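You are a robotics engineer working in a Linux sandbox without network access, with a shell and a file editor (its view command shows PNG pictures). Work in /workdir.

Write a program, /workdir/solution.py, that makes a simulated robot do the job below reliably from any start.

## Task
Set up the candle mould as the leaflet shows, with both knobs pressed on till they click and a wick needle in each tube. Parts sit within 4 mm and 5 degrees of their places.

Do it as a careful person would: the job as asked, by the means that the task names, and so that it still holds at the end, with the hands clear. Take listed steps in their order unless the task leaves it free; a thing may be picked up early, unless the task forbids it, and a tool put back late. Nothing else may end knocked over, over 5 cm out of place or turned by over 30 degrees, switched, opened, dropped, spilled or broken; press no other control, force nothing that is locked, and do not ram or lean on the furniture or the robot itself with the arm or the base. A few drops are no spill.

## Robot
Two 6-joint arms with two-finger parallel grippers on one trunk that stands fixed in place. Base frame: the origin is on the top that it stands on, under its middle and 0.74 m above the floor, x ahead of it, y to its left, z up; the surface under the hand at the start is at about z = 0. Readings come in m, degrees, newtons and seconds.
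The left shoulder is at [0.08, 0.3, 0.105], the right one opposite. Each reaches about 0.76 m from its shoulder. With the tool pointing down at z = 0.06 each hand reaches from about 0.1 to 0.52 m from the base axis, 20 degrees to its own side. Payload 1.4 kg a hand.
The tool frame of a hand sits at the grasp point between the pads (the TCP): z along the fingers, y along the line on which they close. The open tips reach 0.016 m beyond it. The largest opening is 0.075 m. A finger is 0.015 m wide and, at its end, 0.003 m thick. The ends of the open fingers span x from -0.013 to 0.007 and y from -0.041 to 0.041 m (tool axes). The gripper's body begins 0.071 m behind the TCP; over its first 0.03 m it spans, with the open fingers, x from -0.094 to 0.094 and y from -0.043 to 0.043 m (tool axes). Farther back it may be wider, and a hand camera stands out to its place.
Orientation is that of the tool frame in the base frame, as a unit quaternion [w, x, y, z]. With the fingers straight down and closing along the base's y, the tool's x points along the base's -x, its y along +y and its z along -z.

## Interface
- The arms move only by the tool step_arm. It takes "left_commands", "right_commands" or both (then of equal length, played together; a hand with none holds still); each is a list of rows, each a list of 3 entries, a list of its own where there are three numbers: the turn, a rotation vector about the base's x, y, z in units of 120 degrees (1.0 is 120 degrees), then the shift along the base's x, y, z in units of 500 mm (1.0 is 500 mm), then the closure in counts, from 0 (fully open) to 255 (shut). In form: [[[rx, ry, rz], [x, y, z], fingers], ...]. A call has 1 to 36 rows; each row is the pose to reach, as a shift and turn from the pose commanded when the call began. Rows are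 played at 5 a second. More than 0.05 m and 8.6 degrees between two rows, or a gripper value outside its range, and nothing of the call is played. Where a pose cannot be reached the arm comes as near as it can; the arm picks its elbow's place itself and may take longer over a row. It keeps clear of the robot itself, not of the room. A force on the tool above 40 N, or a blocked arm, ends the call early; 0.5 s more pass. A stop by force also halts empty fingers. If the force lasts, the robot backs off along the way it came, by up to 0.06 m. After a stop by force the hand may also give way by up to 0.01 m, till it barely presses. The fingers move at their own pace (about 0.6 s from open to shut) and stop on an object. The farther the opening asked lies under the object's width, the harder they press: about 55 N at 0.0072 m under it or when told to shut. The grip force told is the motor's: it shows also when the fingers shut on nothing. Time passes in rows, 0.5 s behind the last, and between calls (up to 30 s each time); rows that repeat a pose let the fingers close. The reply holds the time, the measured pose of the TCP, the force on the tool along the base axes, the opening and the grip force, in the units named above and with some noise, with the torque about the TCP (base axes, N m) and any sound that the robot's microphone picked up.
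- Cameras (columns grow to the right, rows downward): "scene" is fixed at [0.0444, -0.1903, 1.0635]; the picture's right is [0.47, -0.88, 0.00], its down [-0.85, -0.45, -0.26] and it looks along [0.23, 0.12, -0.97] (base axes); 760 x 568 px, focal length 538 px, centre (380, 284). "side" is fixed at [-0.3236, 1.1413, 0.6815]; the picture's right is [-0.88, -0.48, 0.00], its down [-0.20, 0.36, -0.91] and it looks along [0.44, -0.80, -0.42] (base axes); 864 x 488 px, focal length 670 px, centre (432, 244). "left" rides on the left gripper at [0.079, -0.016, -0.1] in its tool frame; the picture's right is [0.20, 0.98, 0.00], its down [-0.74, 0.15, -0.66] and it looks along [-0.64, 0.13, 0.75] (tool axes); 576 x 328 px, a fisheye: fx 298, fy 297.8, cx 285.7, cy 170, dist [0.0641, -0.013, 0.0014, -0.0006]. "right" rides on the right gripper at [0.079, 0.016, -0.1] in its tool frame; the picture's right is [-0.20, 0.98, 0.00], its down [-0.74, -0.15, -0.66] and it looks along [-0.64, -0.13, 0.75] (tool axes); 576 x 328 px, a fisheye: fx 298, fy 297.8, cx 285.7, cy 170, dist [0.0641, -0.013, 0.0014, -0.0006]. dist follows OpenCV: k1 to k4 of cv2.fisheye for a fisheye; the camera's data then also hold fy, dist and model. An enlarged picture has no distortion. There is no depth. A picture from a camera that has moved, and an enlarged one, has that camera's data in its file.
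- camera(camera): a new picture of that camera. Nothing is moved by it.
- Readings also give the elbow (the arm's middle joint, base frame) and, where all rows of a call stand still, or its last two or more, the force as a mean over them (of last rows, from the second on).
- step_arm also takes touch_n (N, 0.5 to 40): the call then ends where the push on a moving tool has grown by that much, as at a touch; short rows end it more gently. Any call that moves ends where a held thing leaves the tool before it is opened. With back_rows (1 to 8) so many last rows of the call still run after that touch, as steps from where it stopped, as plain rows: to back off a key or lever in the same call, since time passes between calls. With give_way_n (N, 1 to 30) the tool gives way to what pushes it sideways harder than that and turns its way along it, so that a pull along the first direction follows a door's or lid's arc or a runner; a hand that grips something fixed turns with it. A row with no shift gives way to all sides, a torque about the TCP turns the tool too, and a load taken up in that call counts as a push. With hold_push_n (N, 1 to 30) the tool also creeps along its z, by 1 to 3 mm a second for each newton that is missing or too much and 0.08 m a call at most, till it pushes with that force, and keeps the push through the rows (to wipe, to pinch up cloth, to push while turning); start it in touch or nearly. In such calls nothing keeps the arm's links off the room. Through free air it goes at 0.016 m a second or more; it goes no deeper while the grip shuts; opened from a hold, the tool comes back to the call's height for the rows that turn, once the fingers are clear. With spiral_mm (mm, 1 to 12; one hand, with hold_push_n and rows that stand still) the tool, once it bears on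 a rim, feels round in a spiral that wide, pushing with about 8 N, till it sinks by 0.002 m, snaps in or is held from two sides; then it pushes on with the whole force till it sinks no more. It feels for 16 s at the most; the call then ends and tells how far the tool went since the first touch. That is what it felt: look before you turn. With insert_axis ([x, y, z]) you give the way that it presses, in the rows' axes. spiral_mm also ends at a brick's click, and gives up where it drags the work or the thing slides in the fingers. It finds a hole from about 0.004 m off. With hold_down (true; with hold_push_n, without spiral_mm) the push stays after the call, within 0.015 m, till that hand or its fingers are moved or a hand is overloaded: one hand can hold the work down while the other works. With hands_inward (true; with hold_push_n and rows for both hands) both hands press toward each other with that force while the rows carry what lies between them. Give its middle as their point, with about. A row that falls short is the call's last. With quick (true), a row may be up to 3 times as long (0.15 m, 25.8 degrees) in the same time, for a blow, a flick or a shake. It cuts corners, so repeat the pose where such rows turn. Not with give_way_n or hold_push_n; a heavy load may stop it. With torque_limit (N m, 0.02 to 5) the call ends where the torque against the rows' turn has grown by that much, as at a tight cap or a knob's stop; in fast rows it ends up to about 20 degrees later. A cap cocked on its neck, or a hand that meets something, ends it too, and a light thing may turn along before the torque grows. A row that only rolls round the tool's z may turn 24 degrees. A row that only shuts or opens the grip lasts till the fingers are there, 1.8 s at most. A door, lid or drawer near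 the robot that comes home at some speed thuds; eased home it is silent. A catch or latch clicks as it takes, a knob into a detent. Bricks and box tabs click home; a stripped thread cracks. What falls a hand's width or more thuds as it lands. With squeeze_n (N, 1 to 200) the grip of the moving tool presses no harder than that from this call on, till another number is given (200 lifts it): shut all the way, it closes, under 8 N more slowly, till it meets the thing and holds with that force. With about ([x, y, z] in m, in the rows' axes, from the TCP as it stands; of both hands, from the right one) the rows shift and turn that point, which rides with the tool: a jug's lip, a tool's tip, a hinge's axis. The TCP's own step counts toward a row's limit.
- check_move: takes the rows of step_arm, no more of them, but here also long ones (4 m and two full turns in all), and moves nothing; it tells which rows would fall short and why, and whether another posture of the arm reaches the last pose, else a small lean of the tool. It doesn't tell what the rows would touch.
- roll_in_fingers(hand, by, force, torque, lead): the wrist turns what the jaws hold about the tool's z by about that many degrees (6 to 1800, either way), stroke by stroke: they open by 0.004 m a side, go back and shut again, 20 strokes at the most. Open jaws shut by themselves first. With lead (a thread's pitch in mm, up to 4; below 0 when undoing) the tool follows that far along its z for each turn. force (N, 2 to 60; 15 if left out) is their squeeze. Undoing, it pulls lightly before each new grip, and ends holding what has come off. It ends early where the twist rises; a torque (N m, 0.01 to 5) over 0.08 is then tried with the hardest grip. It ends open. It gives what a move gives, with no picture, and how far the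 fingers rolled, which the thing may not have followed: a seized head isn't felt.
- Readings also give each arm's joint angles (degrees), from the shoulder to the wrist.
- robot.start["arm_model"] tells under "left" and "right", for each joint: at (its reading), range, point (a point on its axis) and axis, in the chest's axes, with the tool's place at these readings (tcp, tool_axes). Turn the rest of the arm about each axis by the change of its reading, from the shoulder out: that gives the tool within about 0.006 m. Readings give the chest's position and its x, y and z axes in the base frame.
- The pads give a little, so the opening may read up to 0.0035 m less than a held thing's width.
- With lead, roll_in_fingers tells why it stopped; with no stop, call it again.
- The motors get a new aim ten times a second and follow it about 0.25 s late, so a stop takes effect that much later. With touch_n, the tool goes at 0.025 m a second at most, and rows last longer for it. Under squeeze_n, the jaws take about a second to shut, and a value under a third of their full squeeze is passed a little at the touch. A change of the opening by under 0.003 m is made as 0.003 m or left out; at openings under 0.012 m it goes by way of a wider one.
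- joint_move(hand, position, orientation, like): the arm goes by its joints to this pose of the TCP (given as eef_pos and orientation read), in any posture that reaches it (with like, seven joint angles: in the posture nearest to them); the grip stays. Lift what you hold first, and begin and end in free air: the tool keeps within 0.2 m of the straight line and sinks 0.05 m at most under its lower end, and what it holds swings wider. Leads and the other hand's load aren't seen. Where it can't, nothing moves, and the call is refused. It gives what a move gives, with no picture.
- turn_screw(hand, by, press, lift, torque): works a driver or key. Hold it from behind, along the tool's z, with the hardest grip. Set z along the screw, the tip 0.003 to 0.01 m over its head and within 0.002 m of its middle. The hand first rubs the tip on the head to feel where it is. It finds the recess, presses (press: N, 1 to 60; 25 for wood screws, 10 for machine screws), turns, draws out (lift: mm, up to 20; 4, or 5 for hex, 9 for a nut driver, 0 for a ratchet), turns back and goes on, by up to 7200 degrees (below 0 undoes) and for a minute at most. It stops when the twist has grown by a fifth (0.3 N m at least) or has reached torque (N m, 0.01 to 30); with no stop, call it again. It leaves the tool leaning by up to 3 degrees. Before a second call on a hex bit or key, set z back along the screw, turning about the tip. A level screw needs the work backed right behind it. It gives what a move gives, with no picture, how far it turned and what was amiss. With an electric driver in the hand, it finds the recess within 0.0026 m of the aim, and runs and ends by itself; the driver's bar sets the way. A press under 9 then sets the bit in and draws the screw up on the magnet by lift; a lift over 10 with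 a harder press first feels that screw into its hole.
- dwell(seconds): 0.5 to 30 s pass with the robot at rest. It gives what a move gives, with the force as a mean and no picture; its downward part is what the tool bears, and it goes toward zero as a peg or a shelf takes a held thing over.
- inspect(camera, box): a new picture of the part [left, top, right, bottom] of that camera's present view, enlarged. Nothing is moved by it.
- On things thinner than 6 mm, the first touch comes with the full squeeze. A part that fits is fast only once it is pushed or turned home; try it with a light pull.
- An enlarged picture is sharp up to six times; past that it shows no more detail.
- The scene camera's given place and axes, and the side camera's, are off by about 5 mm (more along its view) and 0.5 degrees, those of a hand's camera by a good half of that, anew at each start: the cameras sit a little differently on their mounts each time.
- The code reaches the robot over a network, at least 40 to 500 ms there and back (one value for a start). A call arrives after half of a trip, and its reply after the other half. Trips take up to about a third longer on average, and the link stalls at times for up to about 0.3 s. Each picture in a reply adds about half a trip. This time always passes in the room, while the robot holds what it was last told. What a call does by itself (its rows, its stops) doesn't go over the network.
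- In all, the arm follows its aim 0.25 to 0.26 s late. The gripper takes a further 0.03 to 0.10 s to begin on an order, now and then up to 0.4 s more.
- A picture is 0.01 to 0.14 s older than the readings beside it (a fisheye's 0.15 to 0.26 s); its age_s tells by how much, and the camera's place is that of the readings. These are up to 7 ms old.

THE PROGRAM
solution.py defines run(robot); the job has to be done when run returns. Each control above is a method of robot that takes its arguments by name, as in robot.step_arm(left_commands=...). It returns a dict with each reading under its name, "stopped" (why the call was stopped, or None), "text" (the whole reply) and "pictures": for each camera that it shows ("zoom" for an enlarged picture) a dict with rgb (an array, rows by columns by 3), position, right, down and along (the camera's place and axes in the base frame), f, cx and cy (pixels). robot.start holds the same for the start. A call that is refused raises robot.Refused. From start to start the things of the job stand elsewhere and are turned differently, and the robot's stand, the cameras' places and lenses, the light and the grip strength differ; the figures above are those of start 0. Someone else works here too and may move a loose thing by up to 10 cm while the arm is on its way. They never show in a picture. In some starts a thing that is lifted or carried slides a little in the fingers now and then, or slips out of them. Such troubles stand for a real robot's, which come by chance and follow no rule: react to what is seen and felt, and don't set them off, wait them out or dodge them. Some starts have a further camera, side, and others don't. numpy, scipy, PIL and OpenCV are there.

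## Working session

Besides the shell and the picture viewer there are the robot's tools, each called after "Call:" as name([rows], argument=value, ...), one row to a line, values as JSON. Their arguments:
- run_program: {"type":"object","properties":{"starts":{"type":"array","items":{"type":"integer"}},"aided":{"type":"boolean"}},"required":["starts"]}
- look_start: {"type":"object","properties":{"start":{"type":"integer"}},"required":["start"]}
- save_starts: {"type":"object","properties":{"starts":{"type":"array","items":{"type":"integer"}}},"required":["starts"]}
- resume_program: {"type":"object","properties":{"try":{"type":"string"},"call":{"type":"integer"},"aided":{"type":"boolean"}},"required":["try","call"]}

Start 0 reads:
time_s: 0.0
left_eef_pos: [0.395, 0.2967, 0.1172]
left_orientation: [-0.011, 0.0, 1.0, -0.002]
left_force: [-0.3, 0.4, -0.4]
left_moment: [0.01, -0.05, 0.02]
left_finger_gap: 0.075
left_gripper_force: 0.1
left_joint angles: [0.4, 25.1, 0.0, 75.8, 80.3, 89.8, 0.4]
left_elbow: [0.1919, 0.2989, 0.3441]
right_eef_pos: [0.3966, -0.2967, 0.1222]
right_orientation: [-0.013, -0.006, 1.0, 0.003]
right_force: [-0.7, 0.4, -1.2]
right_moment: [0.0, 0.0, -0.01]
right_finger_gap: 0.075
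right_gripper_force: 0.1
right_joint angles: [0.4, 25.9, 0.0, 73.6, 82.0, 89.7, -0.3]
right_elbow: [0.195, -0.2992, 0.343]
chest position: [0.0001, -0.0, 0.1049]
chest axes: [[1.0, 0.0, 0.0], [0.0, 1.0, 0.0], [0.0, 0.0, 1.0]]
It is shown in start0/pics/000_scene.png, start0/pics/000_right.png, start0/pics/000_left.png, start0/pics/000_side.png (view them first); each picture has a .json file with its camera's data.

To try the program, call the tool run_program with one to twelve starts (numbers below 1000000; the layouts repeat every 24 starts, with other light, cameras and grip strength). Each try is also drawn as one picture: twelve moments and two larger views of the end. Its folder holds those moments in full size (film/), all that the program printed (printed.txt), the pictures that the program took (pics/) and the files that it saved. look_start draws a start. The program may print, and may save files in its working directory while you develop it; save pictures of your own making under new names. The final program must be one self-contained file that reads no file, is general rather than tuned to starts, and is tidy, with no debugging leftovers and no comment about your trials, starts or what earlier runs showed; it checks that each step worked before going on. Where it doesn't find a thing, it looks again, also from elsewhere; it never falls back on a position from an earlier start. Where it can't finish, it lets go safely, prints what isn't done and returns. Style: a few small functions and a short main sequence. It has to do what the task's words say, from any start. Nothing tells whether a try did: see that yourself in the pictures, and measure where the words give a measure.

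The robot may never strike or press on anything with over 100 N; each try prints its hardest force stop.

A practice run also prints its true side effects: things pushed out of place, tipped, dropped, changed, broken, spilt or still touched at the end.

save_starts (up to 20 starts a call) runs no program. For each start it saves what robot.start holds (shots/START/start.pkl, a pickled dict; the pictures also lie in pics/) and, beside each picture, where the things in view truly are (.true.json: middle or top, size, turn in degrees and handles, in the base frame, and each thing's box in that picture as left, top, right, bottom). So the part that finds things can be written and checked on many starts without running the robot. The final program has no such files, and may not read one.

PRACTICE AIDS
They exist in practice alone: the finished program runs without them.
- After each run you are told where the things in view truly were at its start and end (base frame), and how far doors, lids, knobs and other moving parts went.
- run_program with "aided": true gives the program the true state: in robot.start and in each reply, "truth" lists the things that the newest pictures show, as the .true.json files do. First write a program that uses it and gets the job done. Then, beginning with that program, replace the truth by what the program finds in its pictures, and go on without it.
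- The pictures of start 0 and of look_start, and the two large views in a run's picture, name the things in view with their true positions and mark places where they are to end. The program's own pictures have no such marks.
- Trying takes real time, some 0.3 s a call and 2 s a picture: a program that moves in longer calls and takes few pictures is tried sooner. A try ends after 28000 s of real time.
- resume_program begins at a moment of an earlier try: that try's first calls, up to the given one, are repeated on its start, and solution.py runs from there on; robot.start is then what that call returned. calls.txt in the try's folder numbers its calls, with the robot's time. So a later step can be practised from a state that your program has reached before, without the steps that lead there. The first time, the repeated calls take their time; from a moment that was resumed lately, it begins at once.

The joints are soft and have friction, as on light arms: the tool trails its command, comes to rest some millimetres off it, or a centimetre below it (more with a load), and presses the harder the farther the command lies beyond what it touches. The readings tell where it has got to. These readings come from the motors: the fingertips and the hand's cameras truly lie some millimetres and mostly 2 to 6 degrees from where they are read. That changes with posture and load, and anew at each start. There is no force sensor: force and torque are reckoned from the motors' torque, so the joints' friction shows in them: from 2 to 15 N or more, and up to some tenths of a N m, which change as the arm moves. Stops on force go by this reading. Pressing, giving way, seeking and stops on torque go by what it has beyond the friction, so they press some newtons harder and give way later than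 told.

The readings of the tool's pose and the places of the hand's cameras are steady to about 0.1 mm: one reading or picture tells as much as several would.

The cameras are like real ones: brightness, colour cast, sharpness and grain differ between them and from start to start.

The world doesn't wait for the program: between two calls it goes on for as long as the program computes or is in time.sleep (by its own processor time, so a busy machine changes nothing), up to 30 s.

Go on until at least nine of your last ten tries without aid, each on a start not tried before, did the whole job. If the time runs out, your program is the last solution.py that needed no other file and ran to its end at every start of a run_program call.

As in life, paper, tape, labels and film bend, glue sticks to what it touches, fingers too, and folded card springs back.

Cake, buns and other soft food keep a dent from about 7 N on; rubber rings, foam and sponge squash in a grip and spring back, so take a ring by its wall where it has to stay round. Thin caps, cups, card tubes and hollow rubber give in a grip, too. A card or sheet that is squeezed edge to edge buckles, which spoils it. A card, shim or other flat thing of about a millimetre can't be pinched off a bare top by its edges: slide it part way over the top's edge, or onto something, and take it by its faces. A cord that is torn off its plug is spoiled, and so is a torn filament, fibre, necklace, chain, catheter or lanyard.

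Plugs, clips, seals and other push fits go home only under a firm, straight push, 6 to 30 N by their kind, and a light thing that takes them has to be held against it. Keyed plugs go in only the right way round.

```bash
cd /workdir; ls -laR . | head -50; cat start0/pics/*.json
```

```text
.:
total 16
drwxr-xr-x  4 agent agent 4096 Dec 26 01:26 .
drwxr-xr-x 22 root  root  4096 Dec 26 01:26 ..
drwxr-xr-x  2 agent agent 4096 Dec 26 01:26 pics
drwxr-xr-x  3 agent agent 4096 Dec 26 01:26 start0

./pics:
total 8
drwxr-xr-x 2 agent agent 4096 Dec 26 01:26 .
drwxr-xr-x 4 agent agent 4096 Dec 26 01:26 ..

./start0:
total 12
drwxr-xr-x 3 agent agent 4096 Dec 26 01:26 .
drwxr-xr-x 4 agent agent 4096 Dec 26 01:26 ..
drwxr-xr-x 2 agent agent 4096 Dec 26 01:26 pics

./start0/pics:
total 1880
drwxr-xr-x 2 agent agent   4096 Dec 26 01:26 .
drwxr-xr-x 3 agent agent   4096 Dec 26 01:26 ..
-rw-r--r-- 1 agent agent    273 Jan  1  1970 000_left.json
-rw-r--r-- 1 agent agent 230952 Jan  1  1970 000_left.png
-rw-r--r-- 1 agent agent    275 Jan  1  1970 000_right.json
-rw-r--r-- 1 agent agent 252937 Jan  1  1970 000_right.png
-rw-r--r-- 1 agent agent    198 Jan  1  1970 000_scene.json
-rw-r--r-- 1 agent agent 684501 Jan  1  1970 000_scene.png
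-rw-r--r-- 1 agent agent    199 Jan  1  1970 000_side.json
-rw-r--r-- 1 agent agent 724107 Jan  1  1970 000_side.png
{"position": [0.3177, 0.2805, 0.2194], "right": [-0.2014, 0.9795, 0.0026], "down": [0.7525, 0.153, 0.6406], "along": [0.6271, 0.1309, -0.7678], "f": 298.0, "cx": 285.7, "cy": 170.0, "fy": 297.8, "dist": [0.0641, -0.013, 0.0014, -0.0006], "model": "fisheye", "age_s": 0.227}{"position": [0.3206, -0.2818, 0.223], "right": [0.1927, 0.9813, 0.0016], "down": [0.7568, -0.1496, 0.6363], "along": [0.6246, -0.1214, -0.7714], "f": 298.0, "cx": 285.7, "cy": 170.0, "fy": 297.8, "dist": [0.0641, -0.013, 0.0014, -0.0006], "model": "fisheye", "age_s": 0.156}{"position": [0.0444, -0.1903, 1.0635], "right": [0.4709, -0.8822, 0.0], "down": [-0.852, -0.4548, -0.2592], "along": [0.2287, 0.1221, -0.9658], "f": 538.5, "cx": 380.0, "cy": 284.0, "age_s": 0.034}{"position": [-0.3236, 1.1413, 0.6815], "right": [-0.8751, -0.4839, 0.0], "down": [-0.2011, 0.3637, -0.9095], "along": [0.4401, -0.796, -0.4156], "f": 670.4, "cx": 432.0, "cy": 244.0, "age_s": 0.064}
```

View /workdir/start0/pics/000_scene.png

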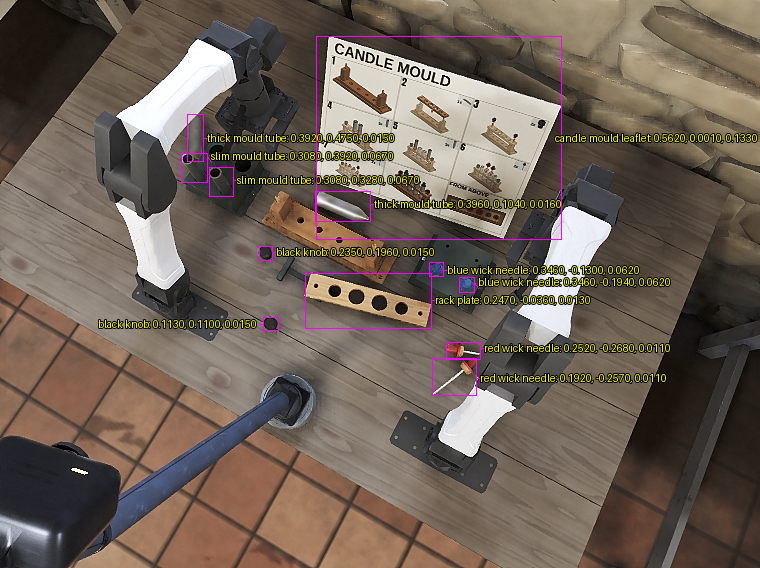

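View /workdir/start0/pics/000_right.png

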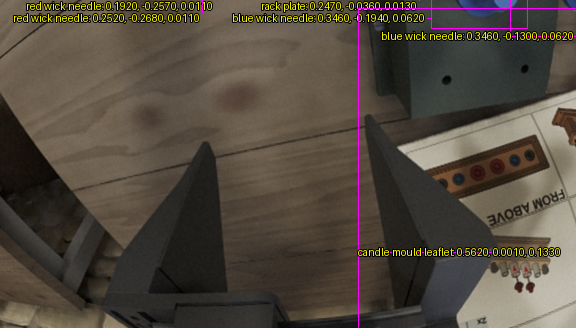

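View /workdir/start0/pics/000_left.png

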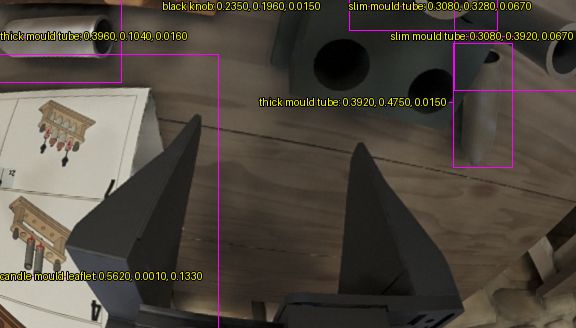

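View /workdir/start0/pics/000_side.png

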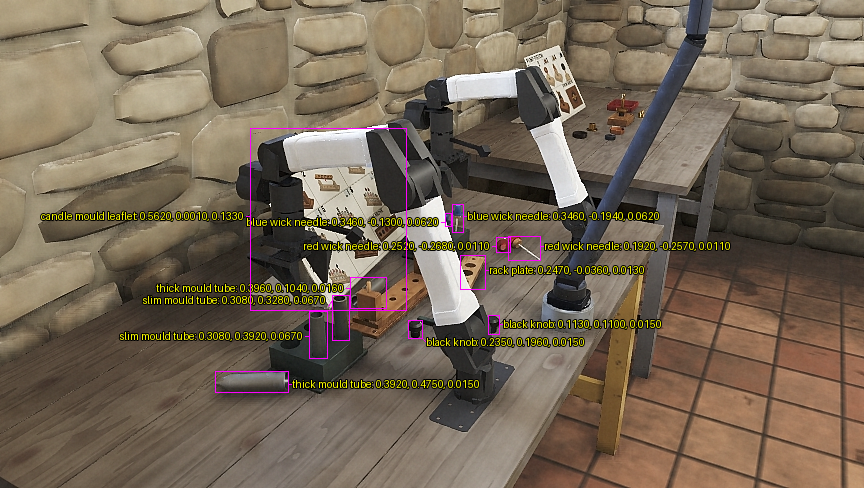

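Call:
save_starts(starts=[0,1,2,3,4,5,6,7,8,9,10,11])

```text
shots/0: start.pkl, pics/000_scene.true.json, pics/000_right.true.json, pics/000_left.true.json, pics/000_side.true.json
shots/1: start.pkl, pics/000_scene.true.json, pics/000_right.true.json, pics/000_left.true.json, pics/000_side.true.json
shots/2: start.pkl, pics/000_scene.true.json, pics/000_right.true.json, pics/000_left.true.json, pics/000_side.true.json
shots/3: start.pkl, pics/000_scene.true.json, pics/000_right.true.json, pics/000_left.true.json, pics/000_side.true.json
shots/4: start.pkl, pics/000_scene.true.json, pics/000_right.true.json, pics/000_left.true.json, pics/000_side.true.json
shots/5: start.pkl, pics/000_scene.true.json, pics/000_right.true.json, pics/000_left.true.json, pics/000_side.true.json
shots/6: start.pkl, pics/000_scene.true.json, pics/000_right.true.json, pics/000_left.true.json, pics/000_side.true.json
shots/7: start.pkl, pics/000_scene.true.json, pics/000_right.true.json, pics/000_left.true.json, pics/000_side.true.json
shots/8: start.pkl, pics/000_scene.true.json, pics/000_right.true.json, pics/000_left.true.json, pics/000_side.true.json
shots/9: start.pkl, pics/000_scene.true.json, pics/000_right.true.json, pics/000_left.true.json, pics/000_side.true.json
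shots/10: start.pkl, pics/000_scene.true.json, pics/000_right.true.json, pics/000_left.true.json, pics/000_side.true.json
shots/11: start.pkl, pics/000_scene.true.json, pics/000_right.true.json, pics/000_left.true.json, pics/000_side.true.json
```

```bash
cd /workdir; nproc; free -g; python3 -c "import sys,numpy,scipy,cv2,PIL;print(sys.version,numpy.__version__,scipy.__version__,cv2.__version__,PIL.__version__)"; pip list 2>/dev/null | head -80
```

```text
2
               total        used        free      shared  buff/cache   available
Mem:               3           0           3           0           0           3
Swap:              0           0           0
3.13.15 (main, Aug  5 2026, 12:25:43) [GCC 15.3.0] 2.3.5 1.16.1 4.12.0 12.3.0
```

Call:
save_starts(starts=[12,13,14,15,16,17,18,19,20,21,22,23])

```text
shots/12: start.pkl, pics/000_scene.true.json, pics/000_right.true.json, pics/000_left.true.json, pics/000_side.true.json
shots/13: start.pkl, pics/000_scene.true.json, pics/000_right.true.json, pics/000_left.true.json, pics/000_side.true.json
shots/14: start.pkl, pics/000_scene.true.json, pics/000_right.true.json, pics/000_left.true.json, pics/000_side.true.json
shots/15: start.pkl, pics/000_scene.true.json, pics/000_right.true.json, pics/000_left.true.json, pics/000_side.true.json
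shots/16: start.pkl, pics/000_scene.true.json, pics/000_right.true.json, pics/000_left.true.json, pics/000_side.true.json
shots/17: start.pkl, pics/000_scene.true.json, pics/000_right.true.json, pics/000_left.true.json, pics/000_side.true.json
shots/18: start.pkl, pics/000_scene.true.json, pics/000_right.true.json, pics/000_left.true.json, pics/000_side.true.json
shots/19: start.pkl, pics/000_scene.true.json, pics/000_right.true.json, pics/000_left.true.json, pics/000_side.true.json
shots/20: start.pkl, pics/000_scene.true.json, pics/000_right.true.json, pics/000_left.true.json, pics/000_side.true.json
shots/21: start.pkl, pics/000_scene.true.json, pics/000_right.true.json, pics/000_left.true.json, pics/000_side.true.json
shots/22: start.pkl, pics/000_scene.true.json, pics/000_right.true.json, pics/000_left.true.json, pics/000_side.true.json
shots/23: start.pkl, pics/000_scene.true.json, pics/000_right.true.json, pics/000_left.true.json, pics/000_side.true.json
```

```bash
cd /workdir; ls -R shots/0; cat shots/0/pics/000_scene.true.json; python3 -c "
import pickle
s=pickle.load(open('shots/0/start.pkl','rb'))
for k,v in s.items():
    if k=='pictures':
        for c,p in v.items(): print(c,{a:(b.shape if hasattr(b,'shape') else b) for a,b in p.items()})
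    else: print(k,':',v)
"
```

```text
shots/0:
pics
start.pkl

shots/0/pics:
000_left.json
000_left.png
000_left.true.json
000_right.json
000_right.png
000_right.true.json
000_scene.json
000_scene.png
000_scene.true.json
000_side.json
000_side.png
000_side.true.json
{"time_s": 0.0, "things": [{"name": "rack plate", "centre": [0.247, -0.036, 0.013], "size": [0.25, 0.048, 0.012], "yaw": -76.0, "tilt": 3, "foot_top_z": [0.0, 0.027], "box": [305, 273, 431, 328]}, {"name": "slim mould tube", "centre": [0.308, 0.392, 0.067], "size": [0.024, 0.024, 0.118], "yaw": -90.0, "tilt": 0, "foot_top_z": [0.008, 0.126], "box": [181, 153, 207, 182]}, {"name": "blue wick needle", "centre": [0.346, -0.13, 0.062], "size": [0.026, 0.026, 0.108], "yaw": -90.0, "tilt": 3, "foot_top_z": [0.007, 0.117], "box": [429, 262, 443, 276]}, {"name": "slim mould tube", "centre": [0.308, 0.328, 0.067], "size": [0.024, 0.024, 0.118], "yaw": -90.0, "tilt": 0, "foot_top_z": [0.008, 0.126], "box": [209, 167, 233, 196]}, {"name": "blue wick needle", "centre": [0.346, -0.194, 0.062], "size": [0.026, 0.026, 0.108], "yaw": -90.0, "tilt": 3, "foot_top_z": [0.007, 0.117], "box": [459, 277, 474, 292]}, {"name": "thick mould tube", "centre": [0.392, 0.475, 0.015], "size": [0.031, 0.031, 0.118], "yaw": -58.0, "tilt": 90, "foot_top_z": [-0.004, 0.034], "box": [187, 114, 203, 161]}, {"name": "red wick needle", "centre": [0.192, -0.257, 0.011], "size": [0.033, 0.033, 0.108], "yaw": 68.0, "tilt": 80, "foot_top_z": [-0.018, 0.039], "box": [432, 358, 476, 395]}, {"name": "thick mould tube", "centre": [0.396, 0.104, 0.016], "size": [0.031, 0.031, 0.118], "yaw": -176.0, "tilt": 90, "foot_top_z": [0.0, 0.031], "box": [315, 191, 370, 221]}, {"name": "red wick needle", "centre": [0.252, -0.268, 0.011], "size": [0.033, 0.033, 0.108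], "yaw": -160.0, "tilt": 80, "foot_top_z": [-0.015, 0.037], "box": [446, 342, 480, 359]}, {"name": "black knob", "centre": [0.235, 0.196, 0.015], "size": [0.026, 0.026, 0.03], "yaw": 159.0, "tilt": 0, "foot_top_z": [0.0, 0.03], "box": [259, 246, 272, 260]}, {"name": "black knob", "centre": [0.113, 0.11, 0.015], "size": [0.026, 0.026, 0.03], "yaw": -138.0, "tilt": 0, "foot_top_z": [0.0, 0.03], "box": [263, 317, 278, 330]}, {"name": "candle mould leaflet", "centre": [0.562, 0.001, 0.133], "size": [0.42, 0.193, 0.265], "yaw": -82.0, "tilt": 0, "foot_top_z": [0.0, 0.265], "box": [316, 36, 561, 239]}]}stopped : None
text : time_s: 0.0
left_eef_pos: [0.395, 0.2967, 0.1172]
left_orientation: [-0.011, 0.0, 1.0, -0.002]
left_force: [-0.3, 0.4, -0.4]
left_moment: [0.01, -0.05, 0.02]
left_finger_gap: 0.075
left_gripper_force: 0.1
left_joint angles: [0.4, 25.1, 0.0, 75.8, 80.3, 89.8, 0.4]
left_elbow: [0.1919, 0.2989, 0.3441]
right_eef_pos: [0.3966, -0.2967, 0.1222]
right_orientation: [-0.013, -0.006, 1.0, 0.003]
right_force: [-0.7, 0.4, -1.2]
right_moment: [0.0, 0.0, -0.01]
right_finger_gap: 0.075
right_gripper_force: 0.1
right_joint angles: [0.4, 25.9, 0.0, 73.6, 82.0, 89.7, -0.3]
right_elbow: [0.195, -0.2992, 0.343]
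chest position: [0.0001, -0.0, 0.1049]
chest axes: [[1.0, 0.0, 0.0], [0.0, 1.0, 0.0], [0.0, 0.0, 1.0]]
time_s : 0.0
left_eef_pos : [0.395, 0.2967, 0.1172]
left_orientation : [-0.011, 0.0, 1.0, -0.002]
left_force : [-0.3, 0.4, -0.4]
left_moment : [0.01, -0.05, 0.02]
left_finger_gap : 0.075
left_gripper_force : 0.1
left_joint angles : [0.4, 25.1, 0.0, 75.8, 80.3, 89.8, 0.4]
left_elbow : [0.1919, 0.2989, 0.3441]
right_eef_pos : [0.3966, -0.2967, 0.1222]
right_orientation : [-0.013, -0.006, 1.0, 0.003]
right_force : [-0.7, 0.4, -1.2]
right_moment : [0.0, 0.0, -0.01]
right_finger_gap : 0.075
right_gripper_force : 0.1
right_joint angles : [0.4, 25.9, 0.0, 73.6, 82.0, 89.7, -0.3]
right_elbow : [0.195, -0.2992, 0.343]
chest position : [0.0001, -0.0, 0.1049]
chest axes : [[1.0, 0.0, 0.0], [0.0, 1.0, 0.0], [0.0, 0.0, 1.0]]
scene {'position': (3,), 'right': (3,), 'down': (3,), 'along': (3,), 'f': 538.5, 'cx': 380.0, 'cy': 284.0, 'age_s': 0.034, 'rgb': (568, 760, 3)}
right {'position': (3,), 'right': (3,), 'down': (3,), 'along': (3,), 'f': 298.0, 'cx': 285.7, 'cy': 170.0, 'fy': 297.8, 'dist': (4,), 'model': 'fisheye', 'age_s': 0.156, 'rgb': (328, 576, 3)}
left {'position': (3,), 'right': (3,), 'down': (3,), 'along': (3,), 'f': 298.0, 'cx': 285.7, 'cy': 170.0, 'fy': 297.8, 'dist': (4,), 'model': 'fisheye', 'age_s': 0.227, 'rgb': (328, 576, 3)}
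side {'position': (3,), 'right': (3,), 'down': (3,), 'along': (3,), 'f': 670.4, 'cx': 432.0, 'cy': 244.0, 'age_s': 0.064, 'rgb': (488, 864, 3)}
arm_model : {'left': {'at': [0.41, 25.11, 0.0, 75.8, 80.28, 89.78, 0.44], 'range': [[-148.0, 173.0], [-88.0, 118.0], [0.0, 0.0], [2.0, 175.0], [-88.0, 88.0], [2.0, 178.0], [-118.0, 118.0]], 'point': [[0.06, 0.3, -0.0409], [0.08, 0.2998, 0.0], [0.08, 0.2998, 0.0], [0.192, 0.299, 0.2391], [0.4439, 0.2972, 0.2517], [0.4819, 0.297, 0.1769], [0.4417, 0.2971, 0.1424]], 'axis': [[0.0, 0.0, -1.0], [0.0071, 1.0, 0.0], [0.0, 0.0, 0.0], [0.0071, 1.0, 0.0], [0.0071, 1.0, 0.0], [0.9998, -0.0071, -0.0207], [0.0207, 0.0036, 0.9998]], 'slides': [False, False, False, False, False, False, False], 'tcp': [0.395, 0.2966, 0.0123], 'tool_axes': [[-0.9998, -0.0006, 0.0207], [-0.0006, 1.0, -0.0036], [-0.0207, -0.0036, -0.9998]]}, 'right': {'at': [0.41, 25.88, 0.0, 73.62, 81.96, 89.68, -0.32], 'range': [[-148.0, 173.0], [-88.0, 118.0], [0.0, 0.0], [2.0, 175.0], [-88.0, 88.0], [2.0, 178.0], [-118.0, 118.0]], 'point': [[0.06, -0.3, -0.0409], [0.08, -0.2998, 0.0], [0.08, -0.2998, 0.0], [0.1952, -0.299, 0.2376], [0.4467, -0.2972, 0.2563], [0.4844, -0.2969, 0.1814], [0.444, -0.297, 0.1471]], 'axis': [[0.0, 0.0, 1.0], [-0.0072, 1.0, 0.0], [0.0, 0.0, 0.0], [-0.0072, 1.0, 0.0], [-0.0072, 1.0, 0.0], [-0.9997, -0.0072, 0.0254], [-0.0254, 0.0054, -0.9997]], 'slides': [False, False, False, False, False, False, False], 'tcp': [0.3967, -0.2969, 0.0172], 'tool_axes': [[-0.9996, -0.0127, 0.0254], [-0.0126, 0.9999, 0.0057], [-0.0254, 0.0054, -0.9997]]}}
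```

```bash
cd /workdir; cat > mont.py <<'E'
import sys,pickle,numpy as np,cv2
from PIL import Image
def mont(ims,cols,out,labels=None):
    h=max(i.shape[0] for i in ims);w=max(i.shape[1] for i in ims)
    rows=(len(ims)+cols-1)//cols
    M=np.zeros((rows*h,cols*w,3),np.uint8)
    for k,i in enumerate(ims):
        i=np.ascontiguousarray(i)
        if labels: cv2.putText(i,str(labels[k]),(5,22),0,0.7,(255,255,0),2)
        M[k//cols*h:k//cols*h+i.shape[0],k%cols*w:k%cols*w+i.shape[1]]=i
    Image.fromarray(M).save(out)
if __name__=='__main__':
    for b in range(0,24,4):
        ims=[pickle.load(open(f'shots/{s}/start.pkl','rb'))['pictures']['scene']['rgb'].copy() for s in range(b,b+4)]
        mont(ims,2,f'pics/m{b}.png',list(range(b,b+4)))
E
python3 mont.py; python3 -c "
import pickle,json,numpy as np
for s in range(24):
    d=pickle.load(open(f'shots/{s}/start.pkl','rb'))
    p=d['pictures']
    print(s,list(p),np.round(p['scene']['position'],3),p['scene']['f'],p['scene']['rgb'].shape,p['left']['f'],p['left']['rgb'].shape,d['left_eef_pos'],d['right_eef_pos'],d['chest position'])
"
```

```text
0 ['scene', 'right', 'left', 'side'] [ 0.044 -0.19   1.064] 538.5 (568, 760, 3) 298.0 (328, 576, 3) [0.395, 0.2967, 0.1172] [0.3966, -0.2967, 0.1222] [0.0001, -0.0, 0.1049]
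1 ['scene', 'right', 'left', 'side'] [ 0.195 -0.341  1.11 ] 481.7 (568, 760, 3) 298.0 (328, 576, 3) [0.3958, 0.2965, 0.1245] [0.3989, -0.2965, 0.1277] [-0.0, -0.0001, 0.1051]
2 ['scene', 'right', 'left', 'side'] [-0.026  0.532  1.415] 780.3 (568, 760, 3) 298.0 (328, 576, 3) [0.3966, 0.2969, 0.1234] [0.3967, -0.2966, 0.1281] [-0.0001, -0.0, 0.1052]
3 ['scene', 'right', 'left', 'side'] [ 0.058 -0.037  1.074] 703.8 (568, 760, 3) 298.0 (328, 576, 3) [0.3947, 0.2966, 0.1171] [0.3969, -0.2967, 0.1216] [-0.0, 0.0001, 0.105]
4 ['scene', 'right', 'left', 'side'] [0.092 0.414 1.067] 594.7 (568, 760, 3) 298.0 (328, 576, 3) [0.3958, 0.2966, 0.1172] [0.3969, -0.297, 0.1222] [-0.0001, -0.0001, 0.105]
5 ['scene', 'right', 'left', 'side'] [ 0.114 -0.049  1.057] 645.0 (568, 760, 3) 298.0 (328, 576, 3) [0.3962, 0.2964, 0.1172] [0.3968, -0.2964, 0.1221] [-0.0, 0.0001, 0.1051]
6 ['scene', 'right', 'left', 'side'] [-0.01 -0.21  1.13] 576.1 (568, 760, 3) 298.0 (328, 576, 3) [0.398, 0.2966, 0.1178] [0.3967, -0.2968, 0.122] [-0.0001, -0.0001, 0.1049]
7 ['scene', 'right', 'left', 'side'] [0.088 0.422 1.067] 540.4 (568, 760, 3) 298.0 (328, 576, 3) [0.3965, 0.2965, 0.1165] [0.3982, -0.2965, 0.1222] [-0.0, 0.0001, 0.1051]
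8 ['scene', 'right', 'left', 'side'] [-0.091 -0.063  1.429] 780.3 (568, 760, 3) 298.0 (328, 576, 3) [0.204, 0.519, 0.1172] [0.3968, -0.2967, 0.1219] [-0.0001, 0.0002, 0.105]
9 ['scene', 'right', 'left', 'side'] [-0.07  -0.047  1.087] 664.8 (568, 760, 3) 298.0 (328, 576, 3) [0.3978, 0.2964, 0.1178] [0.1889, -0.6272, 0.1213] [-0.0001, 0.0001, 0.105]
10 ['scene', 'right', 'left', 'side'] [0.44  0.27  1.119] 698.9 (568, 760, 3) 298.0 (328, 576, 3) [0.3951, 0.2964, 0.1168] [0.396, -0.2965, 0.1215] [-0.0001, -0.0, 0.1049]
11 ['scene', 'right', 'left', 'side'] [-0.04  -0.267  1.429] 756.7 (568, 760, 3) 298.0 (328, 576, 3) [0.2277, 0.505, 0.1184] [0.3969, -0.2966, 0.1218] [0.0, 0.0001, 0.105]
12 ['scene', 'right', 'left', 'side'] [ 0.14  -0.164  1.069] 472.5 (568, 760, 3) 298.0 (328, 576, 3) [0.2763, 0.4594, 0.1189] [0.3962, -0.2967, 0.1222] [0.0001, -0.0, 0.1049]
13 ['scene', 'right', 'left', 'side'] [0.338 0.374 1.442] 745.8 (568, 760, 3) 298.0 (328, 576, 3) [0.3987, 0.2967, 0.1135] [0.399, -0.2972, 0.1216] [-0.0001, 0.0001, 0.105]
14 ['scene', 'right', 'left', 'side'] [0.167 0.491 1.093] 530.0 (568, 760, 3) 298.0 (328, 576, 3) [0.3962, 0.2969, 0.1169] [0.3969, -0.2967, 0.1223] [-0.0001, -0.0002, 0.1051]
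15 ['scene', 'right', 'left', 'side'] [0.41  0.156 1.198] 559.0 (568, 760, 3) 298.0 (328, 576, 3) [0.3972, 0.2966, 0.1295] [0.3959, -0.2966, 0.1243] [0.0, -0.0001, 0.1051]
16 ['scene', 'right', 'left', 'side'] [ 0.086 -0.14   1.038] 673.4 (568, 760, 3) 298.0 (328, 576, 3) [0.3971, 0.2962, 0.1169] [0.397, -0.2968, 0.1222] [0.0, -0.0001, 0.1049]
17 ['scene', 'right', 'left', 'side'] [0.415 0.24  1.129] 472.2 (568, 760, 3) 298.0 (328, 576, 3) [0.3963, 0.2966, 0.1171] [0.397, -0.2967, 0.122] [0.0001, -0.0, 0.105]
18 ['scene', 'right', 'left', 'side'] [0.096 0.311 1.116] 626.2 (568, 760, 3) 298.0 (328, 576, 3) [0.3879, 0.2204, 0.1096] [0.3967, -0.2968, 0.1221] [-0.0002, 0.0, 0.1051]
19 ['scene', 'right', 'left', 'side'] [-1.000e-03  1.220e-01  1.099e+00] 709.1 (568, 760, 3) 298.0 (328, 576, 3) [0.2478, 0.4889, 0.118] [0.3968, -0.2967, 0.1219] [0.0, -0.0001, 0.1051]
20 ['scene', 'right', 'left', 'side'] [ 0.186 -0.102  1.09 ] 569.8 (568, 760, 3) 298.0 (328, 576, 3) [0.398, 0.2964, 0.1174] [0.3957, -0.2967, 0.127] [-0.0, 0.0001, 0.1049]
21 ['scene', 'right', 'left', 'side'] [-0.093 -0.026  1.374] 780.3 (568, 760, 3) 298.0 (328, 576, 3) [0.2499, 0.4875, 0.1176] [0.3964, -0.2971, 0.1223] [-0.0001, 0.0002, 0.1049]
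22 ['scene', 'right', 'left', 'side'] [ 0.463 -0.04   1.128] 607.8 (568, 760, 3) 298.0 (328, 576, 3) [0.3346, 0.531, 0.1063] [0.3971, -0.2967, 0.1219] [0.0001, -0.0, 0.1051]
23 ['scene', 'right', 'left', 'side'] [-0.093 -0.045  1.092] 572.2 (568, 760, 3) 298.0 (328, 576, 3) [0.1383, 0.5466, 0.1199] [0.3938, -0.2968, 0.1255] [0.0, 0.0, 0.1051]
```

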